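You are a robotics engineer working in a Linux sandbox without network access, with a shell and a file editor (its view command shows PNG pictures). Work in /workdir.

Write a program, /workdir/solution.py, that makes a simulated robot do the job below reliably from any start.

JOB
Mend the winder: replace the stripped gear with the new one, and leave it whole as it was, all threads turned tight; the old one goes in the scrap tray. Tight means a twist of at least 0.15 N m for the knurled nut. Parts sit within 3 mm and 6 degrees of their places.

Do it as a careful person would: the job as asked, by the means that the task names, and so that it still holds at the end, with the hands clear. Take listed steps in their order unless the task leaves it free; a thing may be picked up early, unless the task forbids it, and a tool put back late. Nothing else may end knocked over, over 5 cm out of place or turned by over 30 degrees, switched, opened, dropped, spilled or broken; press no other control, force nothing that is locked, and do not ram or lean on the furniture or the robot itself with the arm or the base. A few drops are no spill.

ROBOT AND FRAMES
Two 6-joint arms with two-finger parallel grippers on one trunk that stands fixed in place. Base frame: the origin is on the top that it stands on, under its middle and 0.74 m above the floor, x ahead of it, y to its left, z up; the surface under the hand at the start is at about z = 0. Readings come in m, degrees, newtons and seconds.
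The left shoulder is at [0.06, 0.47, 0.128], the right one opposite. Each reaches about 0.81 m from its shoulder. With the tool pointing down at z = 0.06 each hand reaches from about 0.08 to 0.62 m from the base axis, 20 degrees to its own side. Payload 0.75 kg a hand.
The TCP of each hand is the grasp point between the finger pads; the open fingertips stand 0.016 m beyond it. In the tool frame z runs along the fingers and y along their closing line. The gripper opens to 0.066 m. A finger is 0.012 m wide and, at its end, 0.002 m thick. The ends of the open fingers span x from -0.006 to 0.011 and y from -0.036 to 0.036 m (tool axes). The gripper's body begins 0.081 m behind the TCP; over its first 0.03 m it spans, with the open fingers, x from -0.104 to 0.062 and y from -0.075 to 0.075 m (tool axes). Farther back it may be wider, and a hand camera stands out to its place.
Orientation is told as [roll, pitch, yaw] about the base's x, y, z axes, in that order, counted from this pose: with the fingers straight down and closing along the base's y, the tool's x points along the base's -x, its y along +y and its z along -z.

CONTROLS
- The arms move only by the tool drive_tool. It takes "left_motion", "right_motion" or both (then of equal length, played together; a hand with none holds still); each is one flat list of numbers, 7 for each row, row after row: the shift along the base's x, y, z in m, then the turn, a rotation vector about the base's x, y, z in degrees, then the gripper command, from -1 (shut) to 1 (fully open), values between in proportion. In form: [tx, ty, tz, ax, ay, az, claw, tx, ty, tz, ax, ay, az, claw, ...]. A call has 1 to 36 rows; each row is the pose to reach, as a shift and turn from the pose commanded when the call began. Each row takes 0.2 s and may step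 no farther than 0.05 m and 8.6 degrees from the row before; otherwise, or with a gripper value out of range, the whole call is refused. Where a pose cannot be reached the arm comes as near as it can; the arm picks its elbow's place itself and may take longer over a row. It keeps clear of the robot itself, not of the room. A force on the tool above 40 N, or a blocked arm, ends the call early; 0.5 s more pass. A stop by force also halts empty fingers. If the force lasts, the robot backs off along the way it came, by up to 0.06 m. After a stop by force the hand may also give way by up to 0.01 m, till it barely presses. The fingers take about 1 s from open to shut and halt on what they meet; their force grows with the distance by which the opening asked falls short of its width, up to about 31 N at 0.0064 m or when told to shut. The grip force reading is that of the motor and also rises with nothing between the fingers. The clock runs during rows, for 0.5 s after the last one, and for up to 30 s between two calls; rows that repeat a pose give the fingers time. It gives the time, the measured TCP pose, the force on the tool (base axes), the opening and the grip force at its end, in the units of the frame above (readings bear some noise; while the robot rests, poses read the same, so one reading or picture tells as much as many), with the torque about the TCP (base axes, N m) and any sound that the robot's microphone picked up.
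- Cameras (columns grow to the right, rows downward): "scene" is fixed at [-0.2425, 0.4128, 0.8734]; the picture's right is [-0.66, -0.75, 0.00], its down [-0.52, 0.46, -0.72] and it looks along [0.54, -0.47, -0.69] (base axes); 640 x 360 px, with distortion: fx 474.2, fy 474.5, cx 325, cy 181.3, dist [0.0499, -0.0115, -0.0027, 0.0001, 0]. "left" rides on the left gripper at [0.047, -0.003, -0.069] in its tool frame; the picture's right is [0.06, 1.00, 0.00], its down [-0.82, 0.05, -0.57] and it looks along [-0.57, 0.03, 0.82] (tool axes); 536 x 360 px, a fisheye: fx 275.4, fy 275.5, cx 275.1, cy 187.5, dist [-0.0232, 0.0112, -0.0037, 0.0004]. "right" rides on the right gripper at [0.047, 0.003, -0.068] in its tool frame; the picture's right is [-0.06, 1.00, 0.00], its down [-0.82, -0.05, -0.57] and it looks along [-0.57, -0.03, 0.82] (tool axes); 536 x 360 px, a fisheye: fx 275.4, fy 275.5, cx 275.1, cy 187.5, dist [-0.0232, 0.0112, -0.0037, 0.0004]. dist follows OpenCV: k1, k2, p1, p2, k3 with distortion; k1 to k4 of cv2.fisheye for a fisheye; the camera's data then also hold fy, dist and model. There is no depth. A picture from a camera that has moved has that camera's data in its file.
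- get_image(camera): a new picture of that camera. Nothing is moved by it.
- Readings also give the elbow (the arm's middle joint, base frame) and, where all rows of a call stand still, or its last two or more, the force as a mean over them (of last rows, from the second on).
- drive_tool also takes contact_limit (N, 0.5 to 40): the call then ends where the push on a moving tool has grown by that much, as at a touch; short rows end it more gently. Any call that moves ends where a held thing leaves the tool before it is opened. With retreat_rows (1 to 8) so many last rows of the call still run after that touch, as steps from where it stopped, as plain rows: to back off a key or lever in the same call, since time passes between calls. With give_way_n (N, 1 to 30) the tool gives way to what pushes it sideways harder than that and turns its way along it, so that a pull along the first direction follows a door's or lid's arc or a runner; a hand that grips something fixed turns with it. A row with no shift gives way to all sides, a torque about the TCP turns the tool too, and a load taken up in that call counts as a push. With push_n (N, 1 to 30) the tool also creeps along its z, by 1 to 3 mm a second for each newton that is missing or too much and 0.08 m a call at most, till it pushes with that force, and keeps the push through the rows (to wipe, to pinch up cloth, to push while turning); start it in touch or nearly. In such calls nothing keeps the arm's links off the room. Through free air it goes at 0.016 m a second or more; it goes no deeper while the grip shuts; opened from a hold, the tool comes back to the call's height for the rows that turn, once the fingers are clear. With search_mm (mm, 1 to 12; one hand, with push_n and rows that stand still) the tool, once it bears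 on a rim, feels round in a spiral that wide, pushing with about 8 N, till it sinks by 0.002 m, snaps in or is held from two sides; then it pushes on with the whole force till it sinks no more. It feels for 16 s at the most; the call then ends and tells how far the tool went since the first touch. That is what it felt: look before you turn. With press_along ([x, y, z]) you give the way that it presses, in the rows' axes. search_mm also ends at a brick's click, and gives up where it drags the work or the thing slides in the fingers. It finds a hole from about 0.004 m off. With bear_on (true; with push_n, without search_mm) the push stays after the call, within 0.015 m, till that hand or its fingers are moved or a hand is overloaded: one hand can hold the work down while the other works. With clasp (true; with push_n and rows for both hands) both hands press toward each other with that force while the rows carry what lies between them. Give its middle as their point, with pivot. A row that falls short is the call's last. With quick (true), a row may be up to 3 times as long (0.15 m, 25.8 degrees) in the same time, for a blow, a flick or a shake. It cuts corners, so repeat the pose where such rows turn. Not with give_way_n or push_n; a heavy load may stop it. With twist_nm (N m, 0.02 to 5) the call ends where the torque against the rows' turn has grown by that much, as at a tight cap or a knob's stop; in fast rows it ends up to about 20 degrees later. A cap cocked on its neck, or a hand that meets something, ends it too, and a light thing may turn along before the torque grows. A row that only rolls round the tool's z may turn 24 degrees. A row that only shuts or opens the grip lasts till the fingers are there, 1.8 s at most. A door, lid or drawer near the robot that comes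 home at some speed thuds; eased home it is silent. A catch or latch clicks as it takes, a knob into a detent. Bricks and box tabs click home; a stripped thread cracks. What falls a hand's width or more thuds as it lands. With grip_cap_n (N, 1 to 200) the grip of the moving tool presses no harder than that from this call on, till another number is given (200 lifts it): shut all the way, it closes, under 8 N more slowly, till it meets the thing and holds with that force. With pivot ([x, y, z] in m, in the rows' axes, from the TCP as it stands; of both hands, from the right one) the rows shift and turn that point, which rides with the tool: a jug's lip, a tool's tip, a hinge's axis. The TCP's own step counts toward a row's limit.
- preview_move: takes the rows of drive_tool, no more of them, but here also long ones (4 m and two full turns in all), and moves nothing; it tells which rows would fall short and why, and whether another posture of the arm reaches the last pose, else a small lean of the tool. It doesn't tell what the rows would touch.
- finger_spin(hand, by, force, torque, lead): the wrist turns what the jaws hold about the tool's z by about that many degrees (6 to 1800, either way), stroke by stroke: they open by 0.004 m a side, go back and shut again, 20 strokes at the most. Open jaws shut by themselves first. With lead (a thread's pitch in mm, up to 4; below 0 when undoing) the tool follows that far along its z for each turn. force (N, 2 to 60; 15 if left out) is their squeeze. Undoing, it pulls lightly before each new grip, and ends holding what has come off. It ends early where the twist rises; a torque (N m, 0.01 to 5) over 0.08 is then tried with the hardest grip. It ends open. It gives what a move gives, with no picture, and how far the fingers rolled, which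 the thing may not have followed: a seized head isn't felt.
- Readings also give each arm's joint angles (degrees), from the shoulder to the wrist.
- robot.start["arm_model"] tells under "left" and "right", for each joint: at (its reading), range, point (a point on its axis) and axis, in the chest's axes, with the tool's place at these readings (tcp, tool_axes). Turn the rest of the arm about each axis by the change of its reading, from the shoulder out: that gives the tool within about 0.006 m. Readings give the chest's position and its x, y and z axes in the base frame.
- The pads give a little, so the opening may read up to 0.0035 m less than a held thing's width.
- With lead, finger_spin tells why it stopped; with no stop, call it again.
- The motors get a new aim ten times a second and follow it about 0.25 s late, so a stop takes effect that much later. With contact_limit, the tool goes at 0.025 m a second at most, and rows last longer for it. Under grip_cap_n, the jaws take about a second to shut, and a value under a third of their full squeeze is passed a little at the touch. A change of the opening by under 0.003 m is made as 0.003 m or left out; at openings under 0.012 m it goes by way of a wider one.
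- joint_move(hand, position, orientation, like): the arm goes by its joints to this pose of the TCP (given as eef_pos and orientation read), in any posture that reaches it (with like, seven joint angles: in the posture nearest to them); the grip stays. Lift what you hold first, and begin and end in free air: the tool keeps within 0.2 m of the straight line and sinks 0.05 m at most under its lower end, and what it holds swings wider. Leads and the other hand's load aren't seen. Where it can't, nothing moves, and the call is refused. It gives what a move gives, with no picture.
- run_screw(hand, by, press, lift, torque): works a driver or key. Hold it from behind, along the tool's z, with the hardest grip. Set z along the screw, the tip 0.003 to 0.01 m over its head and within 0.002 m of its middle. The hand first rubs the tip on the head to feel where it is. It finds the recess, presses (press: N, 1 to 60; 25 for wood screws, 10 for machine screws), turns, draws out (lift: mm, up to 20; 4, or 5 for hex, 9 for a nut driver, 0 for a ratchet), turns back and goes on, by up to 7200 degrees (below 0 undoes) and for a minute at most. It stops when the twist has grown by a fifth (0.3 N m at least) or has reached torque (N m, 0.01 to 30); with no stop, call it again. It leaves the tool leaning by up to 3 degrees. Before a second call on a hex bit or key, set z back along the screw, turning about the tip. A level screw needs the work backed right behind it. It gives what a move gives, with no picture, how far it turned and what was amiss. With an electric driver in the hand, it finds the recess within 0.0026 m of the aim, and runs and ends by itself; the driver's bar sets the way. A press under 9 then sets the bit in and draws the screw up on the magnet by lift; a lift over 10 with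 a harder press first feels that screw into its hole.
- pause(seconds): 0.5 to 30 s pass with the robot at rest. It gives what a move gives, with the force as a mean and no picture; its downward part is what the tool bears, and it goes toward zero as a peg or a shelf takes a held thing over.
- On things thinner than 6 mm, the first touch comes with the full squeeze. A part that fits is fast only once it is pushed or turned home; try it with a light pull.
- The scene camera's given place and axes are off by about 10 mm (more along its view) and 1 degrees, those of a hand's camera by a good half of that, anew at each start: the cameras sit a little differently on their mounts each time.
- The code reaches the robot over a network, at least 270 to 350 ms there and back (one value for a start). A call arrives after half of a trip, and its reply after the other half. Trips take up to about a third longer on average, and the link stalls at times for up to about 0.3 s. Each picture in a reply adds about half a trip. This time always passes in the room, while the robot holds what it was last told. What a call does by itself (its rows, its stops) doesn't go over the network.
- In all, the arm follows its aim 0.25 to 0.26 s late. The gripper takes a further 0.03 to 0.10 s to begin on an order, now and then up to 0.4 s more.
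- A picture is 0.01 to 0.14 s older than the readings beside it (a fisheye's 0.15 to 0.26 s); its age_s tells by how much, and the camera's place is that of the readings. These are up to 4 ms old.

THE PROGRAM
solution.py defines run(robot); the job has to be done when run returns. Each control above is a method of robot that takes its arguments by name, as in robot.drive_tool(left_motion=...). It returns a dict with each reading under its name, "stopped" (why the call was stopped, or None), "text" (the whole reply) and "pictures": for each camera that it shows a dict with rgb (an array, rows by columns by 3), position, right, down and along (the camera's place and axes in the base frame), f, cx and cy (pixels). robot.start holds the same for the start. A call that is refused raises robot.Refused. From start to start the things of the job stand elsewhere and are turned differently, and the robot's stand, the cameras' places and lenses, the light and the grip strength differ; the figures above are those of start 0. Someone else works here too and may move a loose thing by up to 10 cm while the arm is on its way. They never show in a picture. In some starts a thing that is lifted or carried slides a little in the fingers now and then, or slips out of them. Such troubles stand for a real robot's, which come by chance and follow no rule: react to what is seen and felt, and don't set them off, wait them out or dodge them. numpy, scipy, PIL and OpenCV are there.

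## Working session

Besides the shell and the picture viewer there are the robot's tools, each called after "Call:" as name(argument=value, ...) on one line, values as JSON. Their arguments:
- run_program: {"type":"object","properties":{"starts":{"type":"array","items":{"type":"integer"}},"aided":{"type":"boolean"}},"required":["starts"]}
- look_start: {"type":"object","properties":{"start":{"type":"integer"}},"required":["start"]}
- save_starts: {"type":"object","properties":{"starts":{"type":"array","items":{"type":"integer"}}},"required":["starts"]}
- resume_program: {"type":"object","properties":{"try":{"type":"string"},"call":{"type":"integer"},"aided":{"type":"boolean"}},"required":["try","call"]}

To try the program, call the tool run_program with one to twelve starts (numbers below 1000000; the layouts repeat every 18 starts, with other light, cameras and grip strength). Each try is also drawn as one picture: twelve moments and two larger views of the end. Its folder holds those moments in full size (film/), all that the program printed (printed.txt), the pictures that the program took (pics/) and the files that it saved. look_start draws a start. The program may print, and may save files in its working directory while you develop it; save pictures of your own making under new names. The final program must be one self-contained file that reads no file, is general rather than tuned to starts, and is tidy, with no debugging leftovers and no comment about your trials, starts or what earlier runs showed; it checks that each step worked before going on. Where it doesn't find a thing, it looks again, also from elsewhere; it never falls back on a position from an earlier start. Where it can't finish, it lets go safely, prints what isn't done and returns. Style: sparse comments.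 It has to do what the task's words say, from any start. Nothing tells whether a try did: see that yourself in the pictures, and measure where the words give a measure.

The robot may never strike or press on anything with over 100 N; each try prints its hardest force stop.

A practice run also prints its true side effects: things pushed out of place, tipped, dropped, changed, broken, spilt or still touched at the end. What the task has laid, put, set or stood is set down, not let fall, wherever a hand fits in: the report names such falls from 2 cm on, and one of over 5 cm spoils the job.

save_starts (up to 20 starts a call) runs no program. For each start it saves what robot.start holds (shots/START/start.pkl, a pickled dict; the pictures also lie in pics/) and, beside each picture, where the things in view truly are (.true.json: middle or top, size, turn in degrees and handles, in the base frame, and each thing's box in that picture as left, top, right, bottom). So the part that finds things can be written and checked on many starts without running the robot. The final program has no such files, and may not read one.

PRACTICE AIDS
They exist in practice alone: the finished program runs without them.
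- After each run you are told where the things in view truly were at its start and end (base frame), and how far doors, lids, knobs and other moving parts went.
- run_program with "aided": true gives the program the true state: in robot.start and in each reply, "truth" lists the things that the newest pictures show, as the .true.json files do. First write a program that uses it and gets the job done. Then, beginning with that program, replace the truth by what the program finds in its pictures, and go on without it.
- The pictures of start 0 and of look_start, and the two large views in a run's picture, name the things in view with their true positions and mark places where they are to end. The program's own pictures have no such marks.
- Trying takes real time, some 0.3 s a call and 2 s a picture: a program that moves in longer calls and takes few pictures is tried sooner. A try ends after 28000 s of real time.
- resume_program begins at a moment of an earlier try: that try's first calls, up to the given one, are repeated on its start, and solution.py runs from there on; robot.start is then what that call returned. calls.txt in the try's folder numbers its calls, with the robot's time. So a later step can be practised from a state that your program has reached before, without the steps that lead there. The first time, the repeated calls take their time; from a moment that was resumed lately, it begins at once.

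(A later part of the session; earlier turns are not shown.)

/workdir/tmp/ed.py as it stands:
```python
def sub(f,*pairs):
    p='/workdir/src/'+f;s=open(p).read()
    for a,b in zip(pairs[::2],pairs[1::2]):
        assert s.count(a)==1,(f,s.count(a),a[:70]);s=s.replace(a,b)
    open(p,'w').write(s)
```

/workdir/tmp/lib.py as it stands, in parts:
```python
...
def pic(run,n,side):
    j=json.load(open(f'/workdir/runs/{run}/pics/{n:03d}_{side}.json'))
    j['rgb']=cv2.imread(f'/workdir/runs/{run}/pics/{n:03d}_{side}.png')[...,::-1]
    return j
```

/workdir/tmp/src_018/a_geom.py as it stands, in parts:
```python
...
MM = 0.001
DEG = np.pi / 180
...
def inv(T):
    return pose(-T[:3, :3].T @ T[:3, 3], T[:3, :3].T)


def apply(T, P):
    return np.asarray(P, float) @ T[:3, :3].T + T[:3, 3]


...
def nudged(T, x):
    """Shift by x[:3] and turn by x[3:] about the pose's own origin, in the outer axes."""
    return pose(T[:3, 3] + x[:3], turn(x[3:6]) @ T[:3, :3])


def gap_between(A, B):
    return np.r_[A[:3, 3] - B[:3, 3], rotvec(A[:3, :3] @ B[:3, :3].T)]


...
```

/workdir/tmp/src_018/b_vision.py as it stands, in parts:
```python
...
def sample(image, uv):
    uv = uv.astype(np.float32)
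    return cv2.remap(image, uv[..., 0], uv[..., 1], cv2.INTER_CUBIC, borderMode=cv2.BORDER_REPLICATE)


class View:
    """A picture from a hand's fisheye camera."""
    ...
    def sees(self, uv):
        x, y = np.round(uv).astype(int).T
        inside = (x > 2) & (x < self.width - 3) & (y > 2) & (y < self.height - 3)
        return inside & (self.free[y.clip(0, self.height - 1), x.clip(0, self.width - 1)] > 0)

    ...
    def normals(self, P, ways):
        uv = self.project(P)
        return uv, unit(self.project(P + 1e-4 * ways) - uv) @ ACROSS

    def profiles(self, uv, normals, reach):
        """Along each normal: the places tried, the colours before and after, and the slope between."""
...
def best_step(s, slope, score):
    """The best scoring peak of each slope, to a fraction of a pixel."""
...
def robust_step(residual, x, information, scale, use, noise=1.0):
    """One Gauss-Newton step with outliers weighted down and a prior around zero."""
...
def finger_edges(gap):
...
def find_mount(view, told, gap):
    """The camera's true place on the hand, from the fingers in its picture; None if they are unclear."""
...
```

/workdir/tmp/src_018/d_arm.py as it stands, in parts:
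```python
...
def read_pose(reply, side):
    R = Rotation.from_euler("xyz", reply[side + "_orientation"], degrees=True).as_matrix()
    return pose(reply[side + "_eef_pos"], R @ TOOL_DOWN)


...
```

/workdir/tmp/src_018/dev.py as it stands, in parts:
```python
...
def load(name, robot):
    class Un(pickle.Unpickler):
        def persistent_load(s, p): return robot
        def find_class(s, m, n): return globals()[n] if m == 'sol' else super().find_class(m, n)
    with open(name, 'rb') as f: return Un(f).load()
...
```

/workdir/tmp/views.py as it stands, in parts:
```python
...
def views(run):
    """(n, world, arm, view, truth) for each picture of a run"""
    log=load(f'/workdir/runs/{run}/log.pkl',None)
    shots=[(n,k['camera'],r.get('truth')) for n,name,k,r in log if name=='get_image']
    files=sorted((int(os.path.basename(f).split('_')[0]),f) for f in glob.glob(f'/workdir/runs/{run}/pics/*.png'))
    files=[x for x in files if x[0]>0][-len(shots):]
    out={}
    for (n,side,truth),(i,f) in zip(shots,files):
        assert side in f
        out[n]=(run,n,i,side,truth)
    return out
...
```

Call:
run_program(starts=[44,82,47,49,50,52,55,60,61,63,66,71], aided=true)

```text
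start 44: the program ran to its end; ended at 896 s after 377 calls; force stops 0; side effects: none; picture: runs/018_start44/film.png
truly, at the start (base frame, m): yarn winder middle [0.16, -0.075, 0.058], turned -76.0 degrees; new gear middle [0.243, 0.162, 0.017], turned -102.0 degrees; gear cover middle [0.156, -0.061, 0.055], turned -76.0 degrees; knurled nut middle [0.167, 0.035, 0.056], turned -76.0 degrees; knurled nut middle [0.146, -0.158, 0.056], turned -76.0 degrees; winder crank middle [0.141, 0.0, 0.089], turned -76.0 degrees; winding cone middle [0.169, -0.115, 0.103], turned -76.0 degrees; scrap tray inside top [0.243, -0.338, 0.004], turned -95.0 degrees; yellow plug middle [0.444, -0.553, 0.006], turned -130.0 degrees; yellow plug lead middle [0.304, -0.567, 0.002]; yellow plug middle [0.444, -0.581, 0.006], turned 109.0 degrees; white plug middle [0.444, -0.601, 0.006], turned 129.0 degrees; white plug lead middle [0.304, -0.615, 0.002]; scrap tray middle [0.243, -0.338, 0.018], turned -95.0 degrees; white plug middle [0.444, -0.629, 0.006], turned 104.0 degrees; red plug middle [0.444, -0.649, 0.006], turned -126.0 degrees
truly, at the end (base frame, m): yarn winder middle [0.158, -0.079, 0.058], turned -77.0 degrees; new gear middle [0.158, -0.082, 0.031], turned -60.0 degrees; gear cover middle [0.154, -0.065, 0.055], turned -77.0 degrees; knurled nut middle [0.167, 0.03, 0.056], turned -106.0 degrees; knurled nut middle [0.142, -0.162, 0.056], turned -14.0 degrees; winder crank middle [0.14, -0.003, 0.089], turned -77.0 degrees; winding cone middle [0.167, -0.119, 0.103], turned -92.0 degrees; stripped gear middle [0.243, -0.338, 0.017], turned -131.0 degrees; scrap tray inside top [0.243, -0.337, 0.004], turned -95.0 degrees; scrap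 tray middle [0.243, -0.337, 0.018], turned -95.0 degrees; yellow plug lead middle [0.304, -0.567, 0.002]; yellow plug middle [0.172, -0.553, 0.006], turned -130.0 degrees; white plug lead middle [0.304, -0.615, 0.002]; yellow plug middle [0.444, -0.553, 0.006], turned -130.0 degrees; yellow plug middle [0.172, -0.581, 0.006], turned 109.0 degrees; yellow plug middle [0.444, -0.581, 0.006], turned 109.0 degrees
Setback: the cone nut is not where it should be.
Setback: the cone nut is not where it should be.
The winder is mended.

start 82: the program ran to its end; ended at 853 s after 372 calls; force stops 0; side effects: none; picture: runs/018_start82/film.png
truly, at the start (base frame, m): yarn winder middle [0.223, -0.065, 0.058], turned -100.0 degrees; crank gear middle [0.232, -0.01, 0.048], turned -100.0 degrees; new gear middle [0.284, 0.201, 0.017], turned -78.0 degrees; gear cover middle [0.225, -0.05, 0.055], turned -100.0 degrees; knurled nut middle [0.273, 0.033, 0.056], turned -100.0 degrees; knurled nut middle [0.177, -0.135, 0.056], turned -100.0 degrees; winder crank middle [0.236, 0.012, 0.089], turned -100.0 degrees; winding cone middle [0.216, -0.105, 0.103], turned -100.0 degrees; scrap tray inside top [0.288, -0.386, 0.004], turned -117.0 degrees; scrap tray middle [0.288, -0.386, 0.018], turned -117.0 degrees; yellow plug middle [0.222, -0.553, 0.006], turned -130.0 degrees; yellow plug lead middle [0.354, -0.567, 0.002]; yellow plug middle [0.222, -0.581, 0.006], turned 109.0 degrees; blue spares tray middle [0.284, 0.201, 0.007], turned -78.0 degrees; white plug middle [0.222, -0.601, 0.006], turned 129.0 degrees; white plug lead middle [0.354, -0.615, 0.002]
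truly, at the end (base frame, m): yarn winder middle [0.22, -0.073, 0.058], turned -100.0 degrees; crank gear middle [0.23, -0.019, 0.048], turned -100.0 degrees; spindle gear middle [0.213, -0.113, 0.044], turned -100.0 degrees; new gear middle [0.22, -0.076, 0.031], turned -117.0 degrees; gear cover middle [0.222, -0.058, 0.055], turned -100.0 degrees; knurled nut middle [0.271, 0.025, 0.056], turned -153.0 degrees; knurled nut middle [0.174, -0.143, 0.056], turned 10.0 degrees; winder crank middle [0.234, 0.003, 0.089], turned -100.0 degrees; winding cone middle [0.213, -0.113, 0.103], turned -86.0 degrees; stripped gear middle [0.287, -0.387, 0.017], turned -165.0 degrees; scrap tray inside top [0.288, -0.386, 0.004], turned -117.0 degrees; scrap tray middle [0.288, -0.386, 0.018], turned -117.0 degrees; yellow plug lead middle [0.354, -0.567, 0.002]; yellow plug middle [0.222, -0.553, 0.006], turned -130.0 degrees; yellow plug middle [0.222, -0.581, 0.006], turned 109.0 degrees; white plug lead middle [0.354, -0.615, 0.002]
Setback: the crank is not where it should be.
Setback: the crank nut is not where it should be.
The winder is mended.

start 47: the program ran to its end; ended at 878 s after 424 calls; force stops 0; side effects: none; picture: runs/018_start47/film.png
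truly, at the start (base frame, m): yarn winder middle [0.288, -0.068, 0.058], turned -95.0 degrees; crank gear middle [0.293, -0.013, 0.048], turned -95.0 degrees; new gear middle [0.266, 0.226, 0.017], turned -99.0 degrees; gear cover middle [0.29, -0.053, 0.055], turned -95.0 degrees; knurled nut middle [0.33, 0.034, 0.056], turned -95.0 degrees; knurled nut middle [0.249, -0.142, 0.056], turned -95.0 degrees; winder crank middle [0.295, 0.01, 0.089], turned -95.0 degrees; winding cone middle [0.285, -0.108, 0.103], turned -95.0 degrees; scrap tray inside top [0.278, -0.308, 0.004], turned -95.0 degrees; scrap tray middle [0.278, -0.308, 0.018], turned -95.0 degrees; yellow plug lead middle [0.354, -0.517, 0.002]; yellow plug middle [0.222, -0.503, 0.006], turned -130.0 degrees; yellow plug middle [0.222, -0.531, 0.006], turned 109.0 degrees; white plug lead middle [0.354, -0.565, 0.002]; white plug middle [0.222, -0.551, 0.006], turned 129.0 degrees; yellow plug middle [0.494, -0.503, 0.006], turned -130.0 degrees
truly, at the end (base frame, m): yarn winder middle [0.286, -0.068, 0.058], turned -93.0 degrees; crank gear middle [0.29, -0.013, 0.048], turned -93.0 degrees; gear cover middle [0.288, -0.053, 0.055], turned -93.0 degrees; knurled nut middle [0.325, 0.035, 0.056], turned -138.0 degrees; knurled nut middle [0.249, -0.143, 0.056], turned 178.0 degrees; winder crank middle [0.291, 0.009, 0.089], turned -93.0 degrees; winding cone middle [0.284, -0.109, 0.103], turned -108.0 degrees; stripped gear middle [0.278, -0.308, 0.017], turned -147.0 degrees; scrap tray inside top [0.278, -0.307, 0.004], turned -95.0 degrees; yellow plug middle [0.222, -0.503, 0.006], turned -130.0 degrees; yellow plug lead middle [0.354, -0.517, 0.002]; yellow plug middle [0.222,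 -0.531, 0.006], turned 109.0 degrees; white plug middle [0.222, -0.551, 0.006], turned 129.0 degrees; scrap tray middle [0.278, -0.307, 0.018], turned -95.0 degrees; white plug lead middle [0.354, -0.565, 0.002]; white plug middle [0.222, -0.579, 0.006], turned 104.0 degrees
Setback: the cover does not go on.
The winder is mended.

start 49: the program ran to its end; ended at 790 s after 349 calls; force stops 0; side effects: none; picture: runs/018_start49/film.png
truly, at the start (base frame, m): yarn winder middle [0.141, -0.078, 0.058], turned -96.0 degrees; crank gear middle [0.147, -0.023, 0.048], turned -96.0 degrees; new gear middle [0.296, 0.159, 0.017], turned -68.0 degrees; gear cover middle [0.142, -0.063, 0.055], turned -96.0 degrees; knurled nut middle [0.184, 0.024, 0.056], turned -96.0 degrees; knurled nut middle [0.1, -0.151, 0.056], turned -96.0 degrees; winder crank middle [0.149, -0.001, 0.089], turned -96.0 degrees; winding cone middle [0.137, -0.118, 0.103], turned -96.0 degrees; scrap tray inside top [0.272, -0.341, 0.004], turned -91.0 degrees; scrap tray middle [0.272, -0.341, 0.018], turned -91.0 degrees; yellow plug middle [0.222, -0.553, 0.006], turned -130.0 degrees; yellow plug lead middle [0.354, -0.567, 0.002]; yellow plug middle [0.222, -0.581, 0.006], turned 109.0 degrees; white plug middle [0.222, -0.601, 0.006], turned 129.0 degrees; blue spares tray middle [0.296, 0.159, 0.007], turned -68.0 degrees
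truly, at the end (base frame, m): yarn winder middle [0.141, -0.078, 0.058], turned -96.0 degrees; crank gear middle [0.146, -0.023, 0.048], turned -96.0 degrees; new gear middle [0.14, -0.081, 0.031], turned -48.0 degrees; gear cover middle [0.143, -0.062, 0.055], turned -96.0 degrees; knurled nut middle [0.184, 0.023, 0.056], turned -126.0 degrees; knurled nut middle [0.1, -0.151, 0.056], turned -167.0 degrees; winder crank middle [0.149, -0.001, 0.089], turned -96.0 degrees; winding cone middle [0.136, -0.119, 0.103], turned -50.0 degrees; stripped gear middle [0.271, -0.341, 0.017], turned -147.0 degrees; scrap tray inside top [0.272, -0.341, 0.004], turned -91.0 degrees; scrap tray middle [0.272, -0.341, 0.018], turned -91.0 degrees; yellow plug middle [0.222, -0.553, 0.006], turned -130.0 degrees; yellow plug lead middle [0.354, -0.567, 0.002]; yellow plug middle [0.222, -0.581, 0.006], turned 109.0 degrees; white plug middle [0.222, -0.601, 0.006], turned 129.0 degrees; white plug lead middle [0.354, -0.615, 0.002]
Setback: the cone nut is not where it should be.
The winder is mended.

start 50: the program ran to its end; ended at 1128 s after 579 calls; force stops 0; side effects: none; picture: runs/018_start50/film.png
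truly, at the start (base frame, m): yarn winder middle [0.314, -0.094, 0.058], turned -99.0 degrees; crank gear middle [0.322, -0.039, 0.048], turned -99.0 degrees; new gear middle [0.308, 0.147, 0.017], turned -101.0 degrees; gear cover middle [0.316, -0.079, 0.055], turned -99.0 degrees; knurled nut middle [0.363, 0.005, 0.056], turned -99.0 degrees; knurled nut middle [0.269, -0.164, 0.056], turned -99.0 degrees; winder crank middle [0.326, -0.017, 0.089], turned -99.0 degrees; winding cone middle [0.307, -0.134, 0.103], turned -99.0 degrees; scrap tray inside top [0.257, -0.342, 0.004], turned -80.0 degrees; scrap tray middle [0.257, -0.342, 0.018], turned -80.0 degrees; yellow plug middle [0.222, -0.553, 0.006], turned -130.0 degrees; yellow plug middle [0.222, -0.581, 0.006], turned 109.0 degrees; yellow plug lead middle [0.354, -0.567, 0.002]; white plug middle [0.222, -0.601, 0.006], turned 129.0 degrees; white plug lead middle [0.354, -0.615, 0.002]; white plug middle [0.222, -0.629, 0.006], turned 104.0 degrees
truly, at the end (base frame, m): yarn winder middle [0.305, -0.088, 0.058], turned -95.0 degrees; crank gear middle [0.31, -0.033, 0.048], turned -92.0 degrees; spindle gear middle [0.301, -0.129, 0.044], turned -95.0 degrees; gear cover middle [0.306, -0.072, 0.055], turned -95.0 degrees; knurled nut middle [0.348, 0.013, 0.056], turned 121.0 degrees; knurled nut middle [0.265, -0.162, 0.056], turned -153.0 degrees; winder crank middle [0.312, -0.011, 0.089], turned -95.0 degrees; winding cone middle [0.301, -0.129, 0.103], turned -66.0 degrees; stripped gear middle [0.255, -0.343, 0.017], turned -147.0 degrees; scrap tray inside top [0.257, -0.342, 0.004], turned -80.0 degrees; scrap tray middle [0.257, -0.342, 0.018], turned -80.0 degrees; yellow plug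 middle [0.222, -0.553, 0.006], turned -130.0 degrees; yellow plug lead middle [0.354, -0.567, 0.002]; yellow plug middle [0.222, -0.581, 0.006], turned 109.0 degrees; white plug middle [0.222, -0.601, 0.006], turned 129.0 degrees; white plug lead middle [0.354, -0.615, 0.002]
Setback: the cover does not go on.
Setback: the cover does not go on.
Setback: the cover does not go on.
The winder is mended.

start 52: the program ran to its end; ended at 966 s after 423 calls; force stops 0; side effects: none; picture: runs/018_start52/film.png
truly, at the start (base frame, m): yarn winder middle [0.198, -0.039, 0.058], turned -119.0 degrees; crank gear middle [0.225, 0.01, 0.048], turned -119.0 degrees; new gear middle [0.314, 0.205, 0.017], turned -92.0 degrees; gear cover middle [0.205, -0.025, 0.055], turned -119.0 degrees; knurled nut middle [0.278, 0.037, 0.056], turned -119.0 degrees; knurled nut middle [0.132, -0.09, 0.056], turned -119.0 degrees; winder crank middle [0.235, 0.029, 0.089], turned -119.0 degrees; winding cone middle [0.178, -0.075, 0.103], turned -119.0 degrees; scrap tray inside top [0.261, -0.333, 0.004], turned -93.0 degrees; scrap tray middle [0.261, -0.333, 0.018], turned -93.0 degrees; yellow plug lead middle [0.354, -0.517, 0.002]; yellow plug middle [0.222, -0.503, 0.006], turned -130.0 degrees; yellow plug middle [0.222, -0.531, 0.006], turned 109.0 degrees; white plug lead middle [0.354, -0.565, 0.002]; white plug middle [0.222, -0.551, 0.006], turned 129.0 degrees; winder leaflet middle [0.61, 0.293, 0.133], turned -87.0 degrees
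truly, at the end (base frame, m): yarn winder middle [0.201, -0.041, 0.058], turned -120.0 degrees; crank gear middle [0.228, 0.007, 0.048], turned -120.0 degrees; spindle gear middle [0.18, -0.077, 0.044], turned -118.0 degrees; new gear middle [0.199, -0.044, 0.031], turned -136.0 degrees; gear cover middle [0.208, -0.027, 0.055], turned -120.0 degrees; knurled nut middle [0.281, 0.033, 0.056], turned -35.0 degrees; knurled nut middle [0.134, -0.092, 0.056], turned 150.0 degrees; winder crank middle [0.239, 0.026, 0.089], turned -119.0 degrees; winding cone middle [0.18, -0.077, 0.103], turned -74.0 degrees; stripped gear middle [0.259, -0.332, 0.017], turned -131.0 degrees; scrap tray inside top [0.261, -0.333, 0.004], turned -93.0 degrees; yellow plug middle [0.222, -0.503, 0.006], turned -130.0 degrees; yellow plug lead middle [0.354, -0.517, 0.002]; scrap tray middle [0.261, -0.333, 0.018], turned -93.0 degrees; yellow plug middle [0.222, -0.531, 0.006], turned 109.0 degrees; white plug middle [0.222, -0.551, 0.006], turned 129.0 degrees
Setback: the crank nut is not where it should be.
Setback: the work has shifted.
Setback: the crank nut is not where it should be.
The winder is mended.

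start 55: the program ran to its end; ended at 919 s after 405 calls; force stops 0; side effects: none; picture: runs/018_start55/film.png
truly, at the start (base frame, m): yarn winder middle [0.241, -0.017, 0.058], turned -87.0 degrees; crank gear middle [0.238, 0.038, 0.048], turned -87.0 degrees; new gear middle [0.269, 0.234, 0.017], turned -120.0 degrees; gear cover middle [0.241, -0.002, 0.055], turned -87.0 degrees; knurled nut middle [0.269, 0.09, 0.056], turned -87.0 degrees; knurled nut middle [0.213, -0.095, 0.056], turned -87.0 degrees; winder crank middle [0.237, 0.061, 0.089], turned -87.0 degrees; winding cone middle [0.244, -0.058, 0.103], turned -87.0 degrees; scrap tray inside top [0.26, -0.335, 0.004], turned -109.0 degrees; scrap tray middle [0.26, -0.335, 0.018], turned -109.0 degrees; blue spares tray middle [0.269, 0.234, 0.007], turned -120.0 degrees; winder leaflet middle [0.589, 0.272, 0.133], turned -83.0 degrees; yellow plug middle [0.222, -0.503, 0.006], turned -130.0 degrees; yellow plug lead middle [0.354, -0.517, 0.002]; yellow plug middle [0.222, -0.531, 0.006], turned 109.0 degrees; teal t-shirt middle [0.619, -0.263, 0.03], its own corners (two of the hem, then the upper outer ends) [[0.627, -0.301, 0.004], [0.572, -0.288, 0.001], [0.615, -0.2, 0.001], [0.685, -0.325, 0.001]], the middle of its top edge [0.661, -0.265, 0.003], 20% lying open
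truly, at the end (base frame, m): yarn winder middle [0.239, -0.015, 0.058], turned -86.0 degrees; crank gear middle [0.235, 0.04, 0.048], turned -86.0 degrees; spindle gear middle [0.242, -0.056, 0.044], turned -86.0 degrees; gear cover middle [0.238, 0.0, 0.055], turned -85.0 degrees; knurled nut middle [0.265, 0.092, 0.056], turned -149.0 degrees; knurled nut middle [0.212, -0.094, 0.056], turned -109.0 degrees; winder crank middle [0.354, 0.339, 0.011], turned 16.0 degrees; winding cone middle [0.154, -0.219, 0.047], turned -149.0 degrees; stripped gear middle [0.259, -0.335, 0.017], turned -146.0 degrees; scrap tray inside top [0.26, -0.335, 0.004], turned -109.0 degrees; yellow plug middle [0.222, -0.503, 0.006], turned -130.0 degrees; yellow plug lead middle [0.354, -0.517, 0.002]; scrap tray middle [0.26, -0.335, 0.018], turned -109.0 degrees; yellow plug middle [0.222, -0.531, 0.006], turned 109.0 degrees; white plug middle [0.222, -0.551, 0.006], turned 129.0 degrees; white plug lead middle [0.354, -0.565, 0.002]
Setback: the winder is not where it should be.
Stopped: the winder is nowhere to be seen. Not done: fit the crank; fit the cone; clear the hands.

start 60: the program ran to its end; ended at 821 s after 358 calls; force stops 0; side effects: none; picture: runs/018_start60/film.png
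truly, at the start (base frame, m): yarn winder middle [0.31, -0.09, 0.058], turned -90.0 degrees; crank gear middle [0.31, -0.035, 0.048], turned -90.0 degrees; new gear middle [0.264, 0.181, 0.017], turned -65.0 degrees; gear cover middle [0.31, -0.075, 0.055], turned -90.0 degrees; knurled nut middle [0.344, 0.015, 0.056], turned -90.0 degrees; knurled nut middle [0.277, -0.167, 0.056], turned -90.0 degrees; winder crank middle [0.311, -0.013, 0.089], turned -90.0 degrees; winding cone middle [0.31, -0.131, 0.103], turned -90.0 degrees; scrap tray inside top [0.28, -0.382, 0.004], turned -89.0 degrees; scrap tray middle [0.28, -0.382, 0.018], turned -89.0 degrees; yellow plug middle [0.222, -0.553, 0.006], turned -130.0 degrees; yellow plug lead middle [0.354, -0.567, 0.002]; yellow plug middle [0.222, -0.581, 0.006], turned 109.0 degrees; white plug middle [0.222, -0.601, 0.006], turned 129.0 degrees; white plug lead middle [0.354, -0.615, 0.002]; yellow plug middle [0.494, -0.553, 0.006], turned -130.0 degrees
truly, at the end (base frame, m): yarn winder middle [0.308, -0.089, 0.058], turned -89.0 degrees; crank gear middle [0.308, -0.034, 0.048], turned -89.0 degrees; spindle gear middle [0.309, -0.13, 0.044], turned -87.0 degrees; gear cover middle [0.308, -0.075, 0.055], turned -89.0 degrees; knurled nut middle [0.34, 0.017, 0.056], turned -136.0 degrees; knurled nut middle [0.276, -0.166, 0.056], turned -48.0 degrees; winder crank middle [0.307, -0.012, 0.089], turned -89.0 degrees; winding cone middle [0.309, -0.13, 0.103], turned -42.0 degrees; stripped gear middle [0.28, -0.384, 0.017], turned -165.0 degrees; scrap tray inside top [0.28, -0.382, 0.004], turned -89.0 degrees; scrap tray middle [0.28, -0.382, 0.018], turned -89.0 degrees; yellow plug middle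 [0.222, -0.553, 0.006], turned -130.0 degrees; yellow plug lead middle [0.354, -0.567, 0.002]; yellow plug middle [0.222, -0.581, 0.006], turned 109.0 degrees; white plug middle [0.222, -0.601, 0.006], turned 129.0 degrees; white plug lead middle [0.354, -0.615, 0.002]
The winder is mended.

start 61: the program ran to its end; ended at 998 s after 455 calls; force stops 0; side effects: none; picture: runs/018_start61/film.png
truly, at the start (base frame, m): yarn winder middle [0.351, -0.094, 0.058], turned -112.0 degrees; crank gear middle [0.372, -0.043, 0.048], turned -112.0 degrees; new gear middle [0.282, 0.178, 0.017], turned -94.0 degrees; gear cover middle [0.357, -0.08, 0.055], turned -112.0 degrees; knurled nut middle [0.422, -0.009, 0.056], turned -112.0 degrees; knurled nut middle [0.291, -0.152, 0.056], turned -112.0 degrees; winder crank middle [0.381, -0.022, 0.089], turned -112.0 degrees; winding cone middle [0.336, -0.131, 0.103], turned -112.0 degrees; scrap tray inside top [0.285, -0.334, 0.004], turned -75.0 degrees; scrap tray middle [0.285, -0.334, 0.018], turned -75.0 degrees; winder leaflet middle [0.564, 0.285, 0.133], turned -86.0 degrees; blue spares tray middle [0.282, 0.178, 0.007], turned -94.0 degrees; teal t-shirt middle [0.619, -0.313, 0.03], its own corners (two of the hem, then the upper outer ends) [[0.627, -0.351, 0.004], [0.572, -0.338, 0.001], [0.615, -0.25, 0.001], [0.685, -0.375, 0.001]], the middle of its top edge [0.661, -0.315, 0.003], 20% lying open; yellow plug middle [0.222, -0.553, 0.006], turned -130.0 degrees; yellow plug lead middle [0.354, -0.567, 0.002]
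truly, at the end (base frame, m): yarn winder middle [0.342, -0.09, 0.058], turned -108.0 degrees; crank gear middle [0.358, -0.038, 0.048], turned -108.0 degrees; spindle gear middle [0.329, -0.129, 0.044], turned -108.0 degrees; gear cover middle [0.346, -0.075, 0.055], turned -107.0 degrees; knurled nut middle [0.405, 0.0, 0.056], turned -170.0 degrees; knurled nut middle [0.287, -0.154, 0.056], turned 84.0 degrees; winder crank middle [0.145, -0.068, 0.011], turned -119.0 degrees; winding cone middle [0.18, -0.211, 0.047], turned -121.0 degrees; stripped gear middle [0.287, -0.335, 0.017], turned -147.0 degrees; scrap tray inside top [0.285, -0.334, 0.004], turned -75.0 degrees; scrap tray middle [0.285, -0.334, 0.018], turned -75.0 degrees; yellow plug middle [0.222, -0.553, 0.006], turned -130.0 degrees; yellow plug lead middle [0.354, -0.567, 0.002]; yellow plug middle [0.222, -0.581, 0.006], turned 109.0 degrees; white plug middle [0.222, -0.601, 0.006], turned 129.0 degrees; white plug lead middle [0.354, -0.615, 0.002]
Setback: the fingers missed the cover.
Setback: the fingers missed the cover.
Setback: the fingers missed the cover.
Setback: stopped in row 13 (right hand): the held thing left the tool; the commanded pose is now the measured one.
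Setback: the right hand was held up on its way.
Setback: the right hand was held up on its way.
Setback: the right hand was held up on its way.
Setback: the right hand was held up on its way.
Setback: the right hand was held up on its way.
Setback: the right hand was held up on its way.
Setback: the right hand was held up on its way.
Setback: the right hand was held up on its way.
Setback: the right hand was held up on its way.
Setback: the right hand was held up on its way.
Stopped: the step kept going wrong. Not done: fit the crank; fit the cone; clear the hands.

start 63: the program ran to its end; ended at 844 s after 366 calls; force stops 0; side effects: none; picture: runs/018_start63/film.png
truly, at the start (base frame, m): yarn winder middle [0.166, 0.007, 0.058], turned -87.0 degrees; crank gear middle [0.163, 0.062, 0.048], turned -87.0 degrees; new gear middle [0.293, 0.239, 0.017], turned -102.0 degrees; gear cover middle [0.165, 0.022, 0.055], turned -87.0 degrees; knurled nut middle [0.193, 0.114, 0.056], turned -87.0 degrees; knurled nut middle [0.137, -0.072, 0.056], turned -87.0 degrees; winder crank middle [0.162, 0.084, 0.089], turned -87.0 degrees; winding cone middle [0.168, -0.034, 0.103], turned -87.0 degrees; scrap tray inside top [0.282, -0.25, 0.004], turned -112.0 degrees; scrap tray middle [0.282, -0.25, 0.018], turned -112.0 degrees; blue spares tray middle [0.293, 0.239, 0.007], turned -102.0 degrees; yellow plug middle [0.222, -0.453, 0.006], turned -130.0 degrees; winder leaflet middle [0.566, 0.288, 0.133], turned -75.0 degrees; yellow plug lead middle [0.354, -0.467, 0.002]; yellow plug middle [0.222, -0.481, 0.006], turned 109.0 degrees; white plug middle [0.222, -0.501, 0.006], turned 129.0 degrees
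truly, at the end (base frame, m): yarn winder middle [0.164, 0.007, 0.058], turned -86.0 degrees; spindle gear middle [0.167, -0.034, 0.044], turned -87.0 degrees; gear cover middle [0.164, 0.023, 0.055], turned -86.0 degrees; knurled nut middle [0.19, 0.114, 0.056], turned -27.0 degrees; knurled nut middle [0.136, -0.072, 0.056], turned -131.0 degrees; winder crank middle [0.159, 0.085, 0.089], turned -86.0 degrees; winding cone middle [0.167, -0.034, 0.103], turned -85.0 degrees; stripped gear middle [0.282, -0.249, 0.017], turned -130.0 degrees; scrap tray inside top [0.282, -0.25, 0.004], turned -112.0 degrees; yellow plug lead middle [0.354, -0.467, 0.002]; yellow plug middle [0.222, -0.453, 0.006], turned -130.0 degrees; yellow plug middle [0.222, -0.481, 0.006], turned 109.0 degrees; white plug lead middle [0.354, -0.515, 0.002]; white plug middle [0.222, -0.501, 0.006], turned 129.0 degrees; white plug middle [0.222, -0.529, 0.006], turned 104.0 degrees; red plug middle [0.222, -0.549, 0.006], turned -126.0 degrees
Setback: the old gear is not where it should be.
The winder is mended.

start 66: the program ran to its end; ended at 47 s after 24 calls; force stops 0; side effects: none; picture: runs/018_start66/film.png
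truly, at the start (base frame, m): yarn winder middle [0.311, -0.085, 0.058], turned -148.0 degrees; crank gear middle [0.358, -0.056, 0.048], turned -148.0 degrees; new gear middle [0.271, 0.175, 0.017], turned -91.0 degrees; gear cover middle [0.324, -0.077, 0.055], turned -148.0 degrees; knurled nut middle [0.418, -0.057, 0.056], turned -148.0 degrees; knurled nut middle [0.229, -0.097, 0.056], turned -148.0 degrees; winder crank middle [0.377, -0.044, 0.089], turned -148.0 degrees; winding cone middle [0.277, -0.106, 0.103], turned -148.0 degrees; scrap tray inside top [0.268, -0.301, 0.004], turned -95.0 degrees; scrap tray middle [0.268, -0.301, 0.018], turned -95.0 degrees; yellow plug middle [0.222, -0.553, 0.006], turned -130.0 degrees; yellow plug lead middle [0.354, -0.567, 0.002]; blue spares tray middle [0.271, 0.175, 0.007], turned -91.0 degrees; yellow plug middle [0.222, -0.581, 0.006], turned 109.0 degrees; teal t-shirt middle [0.619, -0.313, 0.03], its own corners (two of the hem, then the upper outer ends) [[0.627, -0.351, 0.004], [0.572, -0.338, 0.001], [0.615, -0.25, 0.001], [0.685, -0.375, 0.001]], the middle of its top edge [0.661, -0.315, 0.003], 20% lying open; white plug middle [0.222, -0.601, 0.006], turned 129.0 degrees
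truly, at the end (base frame, m): yarn winder middle [0.311, -0.085, 0.058], turned -148.0 degrees; crank gear middle [0.358, -0.056, 0.048], turned -148.0 degrees; new gear middle [0.271, 0.175, 0.017], turned -91.0 degrees; gear cover middle [0.324, -0.077, 0.055], turned -148.0 degrees; knurled nut middle [0.418, -0.057, 0.056], turned -148.0 degrees; knurled nut middle [0.229, -0.097, 0.056], turned -148.0 degrees; winder crank middle [0.377, -0.044, 0.089], turned -148.0 degrees; winding cone middle [0.277, -0.106, 0.103], turned -148.0 degrees; scrap tray inside top [0.268, -0.301, 0.004], turned -95.0 degrees; yellow plug lead middle [0.354, -0.567, 0.002]; yellow plug middle [0.222, -0.553, 0.006], turned -130.0 degrees; scrap tray middle [0.268, -0.301, 0.018], turned -95.0 degrees; yellow plug middle [0.222, -0.581, 0.006], turned 109.0 degrees; white plug middle [0.222, -0.601, 0.006], turned 129.0 degrees; white plug lead middle [0.354, -0.615, 0.002]; white plug middle [0.222, -0.629, 0.006], turned 104.0 degrees
Stopped: the left hand's camera did not find the winder. Not done: look over the table; take off the cone; take off the crank; take off the cone nut; take off the crank nut; take off the cover; lay the old gear in the scrap tray; fit the new gear; fit the cover; fit the crank nut; fit the cone nut; fit the crank; fit the cone; clear the hands.

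start 71: the program ran to its end; ended at 1084 s after 464 calls; force stops 0; side effects: none; picture: runs/018_start71/film.png
truly, at the start (base frame, m): yarn winder middle [0.327, -0.026, 0.058], turned -32.0 degrees; crank gear middle [0.28, 0.003, 0.048], turned -32.0 degrees; new gear middle [0.26, 0.25, 0.017], turned -88.0 degrees; gear cover middle [0.314, -0.018, 0.055], turned -32.0 degrees; knurled nut middle [0.255, 0.058, 0.056], turned -32.0 degrees; knurled nut middle [0.375, -0.094, 0.056], turned -32.0 degrees; winder crank middle [0.261, 0.015, 0.089], turned -32.0 degrees; winding cone middle [0.362, -0.047, 0.103], turned -32.0 degrees; scrap tray inside top [0.286, -0.246, 0.004], turned -100.0 degrees; scrap tray middle [0.286, -0.246, 0.018], turned -100.0 degrees; blue spares tray middle [0.26, 0.25, 0.007], turned -88.0 degrees; yellow plug lead middle [0.354, -0.467, 0.002]; yellow plug middle [0.222, -0.453, 0.006], turned -130.0 degrees; teal t-shirt middle [0.619, -0.213, 0.03], its own corners (two of the hem, then the upper outer ends) [[0.627, -0.251, 0.004], [0.572, -0.238, 0.001], [0.615, -0.15, 0.001], [0.685, -0.275, 0.001]], the middle of its top edge [0.661, -0.215, 0.003], 20% lying open; yellow plug middle [0.494, -0.453, 0.006], turned -130.0 degrees; yellow plug middle [0.222, -0.481, 0.006], turned 109.0 degrees
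truly, at the end (base frame, m): yarn winder middle [0.326, -0.035, 0.058], turned -35.0 degrees; crank gear middle [0.281, -0.004, 0.048], turned -35.0 degrees; spindle gear middle [0.359, -0.058, 0.044], turned -34.0 degrees; gear cover middle [0.313, -0.025, 0.055], turned -35.0 degrees; knurled nut middle [0.258, 0.052, 0.056], turned 33.0 degrees; knurled nut middle [0.37, -0.106, 0.056], turned -35.0 degrees; winder crank middle [0.262, 0.009, 0.089], turned -34.0 degrees; winding cone middle [0.359, -0.058, 0.103], turned -77.0 degrees; stripped gear middle [0.285, -0.245, 0.017], turned -132.0 degrees; scrap tray inside top [0.286, -0.246, 0.004], turned -100.0 degrees; yellow plug middle [0.222, -0.453, 0.006], turned -130.0 degrees; yellow plug middle [0.222, -0.481, 0.006], turned 109.0 degrees; yellow plug lead middle [0.354, -0.467, 0.002]; white plug middle [0.222, -0.501, 0.006], turned 129.0 degrees; white plug lead middle [0.354, -0.515, 0.002]; white plug middle [0.222, -0.529, 0.006], turned 104.0 degrees
Setback: the cone is not where it should be.
Setback: the cover does not go on.
Setback: the crank nut is not where it should be.
Setback: the crank nut is not where it should be.
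The winder is mended.
```

```bash
cd /workdir; cat tmp/ev.sh; cut -c1-170 runs/018_start66/dev.txt | grep -v evidence | head -70
```

```text
# ev.sh RUN [from] [to]: the main events of a run
awk -v a=${2:-0} -v b=${3:-99999} 'BEGIN{on=0} /^ *[0-9]+ +[0-9]+ /{on=($1>=a && $1<=b)} on' /workdir/runs/$1/dev.txt | grep -vE "best \[|evidence|trial |choose_spot.*[0-9]/-?[0-9]+ ->|picture |  teeth|withdraw|RAISED in (take|park|put_on|find|discard|free_hands|survey)|search [lr]" | sed -E 's/ +/ /g; s/-> None //; s/\[ /[/g; s/look (left|right)( [a-z ]+)? -> \[[a-z ,]*\]/look\2/; s/the force on the tool changed by.*/contact/' | cut -c1-${4:-150}
   0     0  ===== 0 look over the table
   0     0  withdraw left
   1     2    travel left [300.  446.4 280. ]/0 0.066 -> None hand [299.7 446.4 279.9]/0 lean 0.2 j7 -6 Fz -0.8 gap 65.9
   1     2  survey right [scrap tray] 3
   2     4    travel right [ 180. -120.  300.]/0 0.066 -> None hand [ 179.5 -118.4  299.5]/0 lean 0.3 j7 71 Fz 0.3 gap 65.9
   3     4    picture right ->  hand [ 179.5 -118.4  299.5]/0 lean 0.3 j7 71 Fz 0.3 gap 65.9
   3     4    search right winder 0.3
   3     4      look right -> [cone,cover,winder,crank nut,crank,cone nut] winder 0.92
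                      winder: abs err [ 0.2 -8.6] yaw -3.8 true [311. -85.] -148
   3     4     -> True abs err [ 0.2 -8.6] yaw -3.8 true [311. -85.] -148
   3     4    search right scrap tray 0.3
   3     4      trial right scrap tray -> 0.5241  err [-0.7  2.1 -2.1] yaw 0.3 tilt 0.9
   3     4      look right scrap tray -> [cone,cover,scrap tray,winder,crank nut,crank,cone nut] winder 0.92 scrap tray 0.51
                      scrap tray: true [150.9 160.4  18. ] yaw 53 tilt 0 | err [-2.   2.7 -2.6] yaw 0.4 tilt 1.0
   3     4     -> True true [150.9 160.4  18. ] yaw 53 tilt 0 | err [-2.   2.7 -2.6] yaw 0.4 tilt 1.0
   4    10    travel right [ 360. -280.  300.]/0 0.066 -> None hand [ 360.9 -283.4  298.9]/-0 lean 0.4 j7 32 Fz -1.4 gap 65.9
   5    10    picture right ->  hand [ 360.9 -283.4  298.9]/-0 lean 0.4 j7 32 Fz -1.4 gap 65.9
   5    10    look right -> [cone,cover,winder,crank nut,crank] winder 0.96
                      winder: abs err [-4.7 -3.1] yaw -0.8 true [311. -85.] -148
   6    13    travel right [ 200. -360.  300.]/0 0.066 -> None hand [ 200.7 -359.9  300.3]/0 lean 0.1 j7 40 Fz 0.5 gap 65.9
   7    13    picture right ->  hand [ 200.7 -359.9  300.3]/0 lean 0.1 j7 40 Fz 0.5 gap 65.9
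   7    13    look right -> [winder,cone,cone nut,cover] winder 0.98
                      winder: abs err [-4.4 -2.3] yaw -0.7 true [311. -85.] -148
   7    13  survey left [spares tray,new gear] 1
   7    13    withdraw right
   8    16      travel right [ 300.  -446.6  280. ]/0 0.066 -> None hand [ 300.  -445.7  278.3]/0 lean 0.2 j7 8 Fz -0.8 gap 65.9
   9    19    travel left [180. 120. 300.]/0 0.066 -> None hand [182.  120.  297.9]/0 lean 0.2 j7 -71 Fz -0.9 gap 65.9
  10    19      RAISED in picture the left camera does not show its fingers clearly
  11    22    travel left [360. 280. 300.]/0 0.066 -> None hand [359.5 279.  298. ]/-0 lean 0.1 j7 -32 Fz 1.1 gap 65.9
  12    22      RAISED in picture the left camera does not show its fingers clearly
  13    26    travel left [200. 360. 300.]/0 0.066 -> None hand [199.6 360.6 300.2]/0 lean 0.4 j7 -38 Fz -0.6 gap 65.9
  14    26      RAISED in picture the left camera does not show its fingers clearly
  15    30    travel left [300. 120. 300.]/-60 0.066 -> None hand [298.7 119.8 298.9]/-60 lean 0.3 j7 5 Fz -1.4 gap 65.9
  16    30      RAISED in picture the left camera does not show its fingers clearly
  17    34    travel left [260. 200. 300.]/-130 0.066 -> None hand [259.7 199.5 301.4]/-130 lean 0.3 j7 76 Fz 0.9 gap 65.9
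  18    34      RAISED in picture the left camera does not show its fingers clearly
  19    40    travel left [400. 420. 300.]/0 0.066 -> None hand [400.9 420.1 300.5]/-0 lean 0.0 j7 -8 Fz -0.2 gap 65.9
  20    40      RAISED in picture the left camera does not show its fingers clearly
  20    40    RAISED in survey the left hand's camera did not find the winder
  20    40  give_up 
  20    40    free_hands 
  22    43      jaws 0.0659 -> None hand [400.8 420.1 300.5]/-0 lean 0.0 j7 -8 Fz 0.8 gap 65.9
  23    45    withdraw left
  24    47      travel left [300.  446.4 280. ]/0 0.066 -> None hand [300.1 445.4 280.1]/-0 lean 0.3 j7 -5 Fz 0.1 gap 65.9
  24    47  END cpu 4
```

```bash
cd /workdir && export PYTHONPATH=$PYTHONPATH:tmp && cat tmp/lib.py; ls runs/018_start66/pics; cat > tmp/fm.py <<'EOF'
from lib import *
def dbg(view, told, gap, name=None):
    points, ways = finger_edges(gap)
    def outline(x):
        M = inv(nudged(told, x))
        return view.normals(apply(M, points), ways @ M[:3, :3].T)
    def contrast(x):
        uv, n = outline(x)
        inside, outside = sample(view.raw[..., 2], np.array([uv - 4 * n, uv + 4 * n]))
        return (outside - inside).clip(-1, 1).sum()
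    grid = np.mgrid[-12:12.1:1.5, -12:12.1:1.5, -12:12.1:6].reshape(3, -1).T * MM
    x = max((np.r_[told[:3, :3] @ g, 0, 0, 0] for g in grid), key=contrast);x0=x
    information = np.diag(1 / np.array([4 * MM] * 3 + [0.6 * DEG] * 3) ** 2)
    for reach in (12, 8, 5, 3, 2, 2):
        uv, n = outline(x)
        s, before, after, slope = view.profiles(uv, n, reach)
        shift, score = best_step(s, slope, slope * (after.sum(-1) > before.sum(-1)) / (before.mean(-1) + 10))
        aim, use = uv + shift[:, None] * n, (score > 0.2) & view.sees(uv)
        x, _ = robust_step(lambda y: ((outline(y)[0] - aim) * n).sum(1), x, information, 0.2 * reach, use, 0.5)
    good = use & (np.abs(((outline(x)[0] - aim) * n).sum(1)) < 0.8)
    tips = np.r_[25:35, 80:90]
    print(told[:3,:3].T@x0[:3]/MM,told[:3,:3].T@x[:3]/MM,x[3:]/DEG,'%.2f %.2f'%(good.mean(),good[tips].mean()),'seen %.2f'%view.sees(uv).mean(),''.join('#' if g else 'x' if u else '.' if s else ' ' for g,u,s in zip(good,use,view.sees(uv))))
    if name:
        im=cv2.resize(view.rgb.astype(np.uint8)[...,::-1],None,fx=2,fy=2)
        for p,g in zip(outline(x)[0],good): cv2.circle(im,tuple((p*2+.5).astype(int)),1,(0,255,0) if g else (0,0,255),-1)
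        cv2.imwrite(name,im)
if __name__=='__main__':
    run='018_start66';log=load(f'/workdir/runs/{run}/log.pkl',None)
    files=sorted(glob.glob(f'/workdir/runs/{run}/pics/*left.png'))[-6:]
    reads=[log[i-1][3] for i,(n,name,k,r) in enumerate(log) if name=='get_image' and k['camera']=='left']
    for f,r in zip(files,reads):
        v=View(pic(run,int(os.path.basename(f)[:3]),'left'));dbg(v,inv(read_pose(r,'left'))@v.told,r['left_finger_gap'],'/workdir/tmp/a.png' if f==files[0] else None)
EOF
python tmp/fm.py
```

```text
import glob,pickle,sys,types,json,os,numpy as np
src=''.join(open(f).read() for f in sorted(glob.glob('/workdir/src/[a-z]_*.py')))+open('/workdir/src/dev.py').read()
m=types.ModuleType('sol');sys.modules['sol']=m
open('/workdir/tmp/all.py','w').write(src)
exec(compile(src,'/workdir/tmp/all.py','exec'),m.__dict__)
globals().update({k:v for k,v in m.__dict__.items() if not k.startswith('__')})
class Fake:
    def __init__(s,n): s.start=pickle.load(open(f'/workdir/shots/{n}/start.pkl','rb')); s.Refused=RuntimeError
def pic(run,n,side):
    j=json.load(open(f'/workdir/runs/{run}/pics/{n:03d}_{side}.json'))
    j['rgb']=cv2.imread(f'/workdir/runs/{run}/pics/{n:03d}_{side}.png')[...,::-1]
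    return j
000_left.json
000_left.png
000_right.json
000_right.png
000_scene.json
000_scene.png
003_right.json
003_right.png
006_right.json
006_right.png
008_right.json
008_right.png
012_left.json
012_left.png
015_left.json
015_left.png
017_left.json
017_left.png
020_left.json
020_left.png
022_left.json
022_left.png
025_left.json
025_left.png
[-4.5 12.  12. ] [-2.3 10.7 12. ] [ 1.3 -1.3 -0.3] 0.55 0.00 seen 1.00 #########################xxxxxxxxxx####################........xx#.............................####x##########
[ 3. 12. 12.] [ 1.5 10.9 11.4] [-1.  -1.5 -0.1] 0.56 0.00 seen 1.00 ....#..................................#########################################xxxxxxxxxx####################
[ 3. 12. 12.] [ 4.3 12.3  8.1] [-0.8 -1.3  1.2] 0.47 0.50 seen 1.00 ..........#..................................#############################################.......xx######xxxxx
[-3. 12. 12.] [-0.6 10.4 14.1] [ 1.6 -1.4 -0.2] 0.63 0.50 seen 1.00 ########################################.####...#######.................#....................#################
[ 3. 12. 12.] [ 0.2  6.4 20.1] [-0.2 -2.7 -0.3] 0.93 1.00 seen 1.00 ###################################xx#############x...x#x#####################################################
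[ 3. 12. 12.] [ 4.2 12.8  7.1] [-1.1 -1.   1.3] 0.55 1.00 seen 1.00 .........................##########..........#############################################........xx#####xxxx.
```

View /workdir/tmp/a.png

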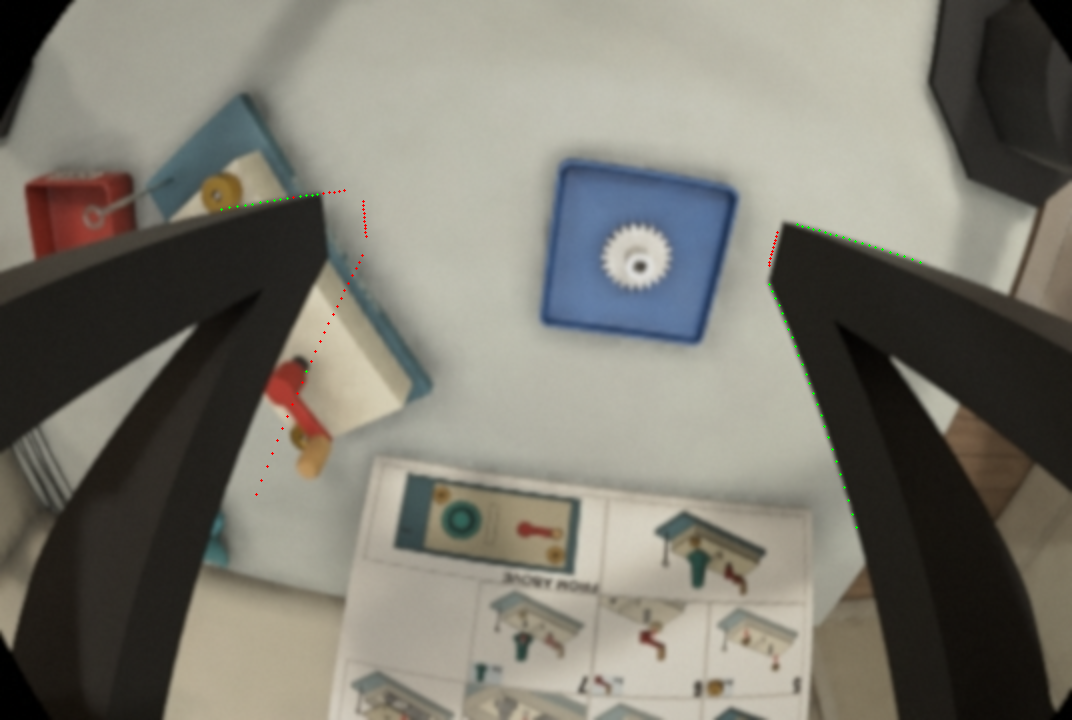

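```bash
cd /workdir && export PYTHONPATH=$PYTHONPATH:tmp && python - <<'EOF'
from ed import sub
sub('b_vision.py',
'''    grid = np.mgrid[-12:12.1:1.5, -12:12.1:1.5, -12:12.1:6].reshape(3, -1).T * MM
    x = max((np.r_[told[:3, :3] @ g, 0, 0, 0] for g in grid), key=contrast)
    information = np.diag(1 / np.array([4 * MM] * 3 + [0.6 * DEG] * 3) ** 2)
''','''    grid = np.mgrid[-18:18.1:1.5, -18:18.1:1.5, -35:35.1:5].reshape(3, -1).T * MM
    x = max((np.r_[told[:3, :3] @ g, 0, 0, 0] for g in grid), key=contrast)
    information = np.diag(1 / np.array([6 * MM] * 3 + [0.6 * DEG] * 3) ** 2)
''')
EOF
cat > tmp/fm2.py <<'EOF'
from lib import *
import time
def one(run):
    log=load(f'/workdir/runs/{run}/log.pkl',None)
    shots=[(i,k['camera']) for i,(n,name,k,r) in enumerate(log) if name=='get_image']
    files=sorted(x for x in((int(os.path.basename(f).split('_')[0]),f) for f in glob.glob(f'/workdir/runs/{run}/pics/*.png')) if x[0]>0)[-len(shots):]
    out=[]
    for side in('left','right'):
        (i,_),(j,f)=next((a,b) for a,b in zip(shots,files) if a[1]==side)
        r=log[i-1][3];v=View(pic(run,j,side));told=inv(read_pose(r,side))@v.told
        t=time.time();m=find_mount(v,told,r[side+'_finger_gap'])
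        out.append(np.full(6,np.nan) if m is None else gap_between(inv(told)@m,np.eye(4))/U)
    return np.array(out),time.time()-t
from multiprocessing import Pool
runs=sorted(r for r in os.listdir('/workdir/runs') if r[:3] in('015','016','017','018'))
R=Pool(2).map(one,runs);X=np.array([r[0] for r in R])
print(R[0][1],[r for r,x in zip(runs,X) if np.isnan(x).any()]);X=X.reshape(-1,6)
print(np.nanmean(X,0),np.nanstd(X,0),np.nanmin(X,0),np.nanmax(X,0));print(np.sort(X[:,2]));print(X[2*runs.index('018_start66')])
EOF
python tmp/fm2.py
```

```text
1.6846437454223633 ['017_start41', '017_start53']
[ 0.3  1.6  0.1 -0.1  0.2  0. ] [2.7 3.5 6.9 0.8 0.7 0.3] [ -7.9  -6.5 -14.6  -2.5  -1.5  -0.9] [ 6.   9.3 19.9  1.9  1.6  0.7]
[-14.6 -12.7 -12.  -11.8 -10.3  -9.4  -9.3  -9.1  -9.   -8.7  -8.6  -8.4  -8.2  -8.1  -7.7  -7.1  -6.9  -6.7  -6.5  -6.4  -6.   -5.9  -5.8  -5.7  -5.   -4.9  -4.8  -4.3  -4.2  -4.1  -4.1  -3.2  -3.2
  -3.2  -2.1  -1.8  -1.8  -1.6  -1.4  -0.9  -0.8  -0.7  -0.7  -0.6  -0.6  -0.6  -0.3   0.3   0.3   1.1   1.1   1.4   1.5   1.6   2.    2.3   2.4   2.6   2.7   2.8   2.9   3.1   3.2   3.3   3.4   3.6
   3.9   4.4   4.4   4.7   4.7   4.8   4.8   5.3   5.5   5.5   6.2   6.2   6.3   6.5   6.6   6.8   7.4   7.8   8.4   8.7   9.3   9.7  10.1  13.8  14.1  15.3  17.8  19.9   nan   nan]
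[-1.   6.6 19.9 -2.5  0.  -0.3]
```

```bash
cd /workdir && export PYTHONPATH=$PYTHONPATH:tmp && grep -c "show its fingers" runs/01[5678]*/dev.txt | grep -v ':0'; sed -i 's/np.mgrid\[-12:12.1:1.5, -12:12.1:1.5, -12:12.1:6\]/np.mgrid[-18:18.1:1.5, -18:18.1:1.5, -35:35.1:5]/; s/\[4 \* MM\]/[6 * MM]/' tmp/fm.py; cat > tmp/t.py <<'EOF'
from fm import *
for run in('017_start41','017_start53'):
    log=load(f'/workdir/runs/{run}/log.pkl',None)
    shots=[(i,k['camera']) for i,(n,name,k,r) in enumerate(log) if name=='get_image']
    files=sorted(x for x in((int(os.path.basename(f).split('_')[0]),f) for f in glob.glob(f'/workdir/runs/{run}/pics/*.png')) if x[0]>0)[-len(shots):]
    for side in('left','right'):
        for (i,_),(j,f) in [(a,b) for a,b in zip(shots,files) if a[1]==side][:2]:
            r=log[i-1][3];v=View(pic(run,j,side));told=inv(read_pose(r,side))@v.told
            print(run,side,j,end=' ');dbg(v,told,r[side+'_finger_gap'],f'/workdir/tmp/fm_{run[-2:]}_{j}.png')
EOF
python tmp/t.py
```

```text
runs/017_start41/dev.txt:1
runs/017_start53/dev.txt:4
runs/018_start66/dev.txt:6
017_start41 left 12 [-1.5  1.5  5. ] [-0.5  2.3  3.4] [-0.  -0.1  0.7] 0.98 1.00 seen 1.00 #############################################################################################.x###############
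017_start41 left 37 [-1.5  3.   5. ] [1.3 4.4 5. ] [1.8 0.7 1.4] 0.72 0.50 seen 1.00 ............xxxx######xxx..........#########################################################################xx
017_start41 right 3 [-6.   1.5  0. ] [-7.3  2.2 -0.1] [ 0.7  0.1 -1.4] 0.85 0.50 seen 1.00 ################################################################################.................#############
017_start41 right 6 [-6.   1.5 -0. ] [-5.2  1.2  0.4] [1.  0.2 0.1] 1.00 1.00 seen 1.00 ##############################################################################################################
017_start53 left 13 [  1.5   4.5 -20. ] [  1.1   5.1 -20.8] [-0.1  0.1 -0. ] 0.90 0.70 seen 1.00 #########################x###xx#xxxxx..###########################x###########################################
017_start53 left 16 [  1.5   4.5 -20. ] [  1.5   5.  -20.3] [-0.1  0.   0.1] 1.00 1.00 seen 1.00 ##############################################################################################################
017_start53 right 4 [ 3.  -1.5  5. ] [ 2.1 -1.9  4.4] [-0.5 -0.3 -0.7] 0.99 0.95 seen 1.00 ##################################################################################x###########################
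017_start53 right 6 [ 3.  -1.5  5. ] [ 2.  -1.8  4.5] [-0.5 -0.2 -0.7] 0.97 1.00 seen 1.00 ######################################################################.#####x#############################.###
```

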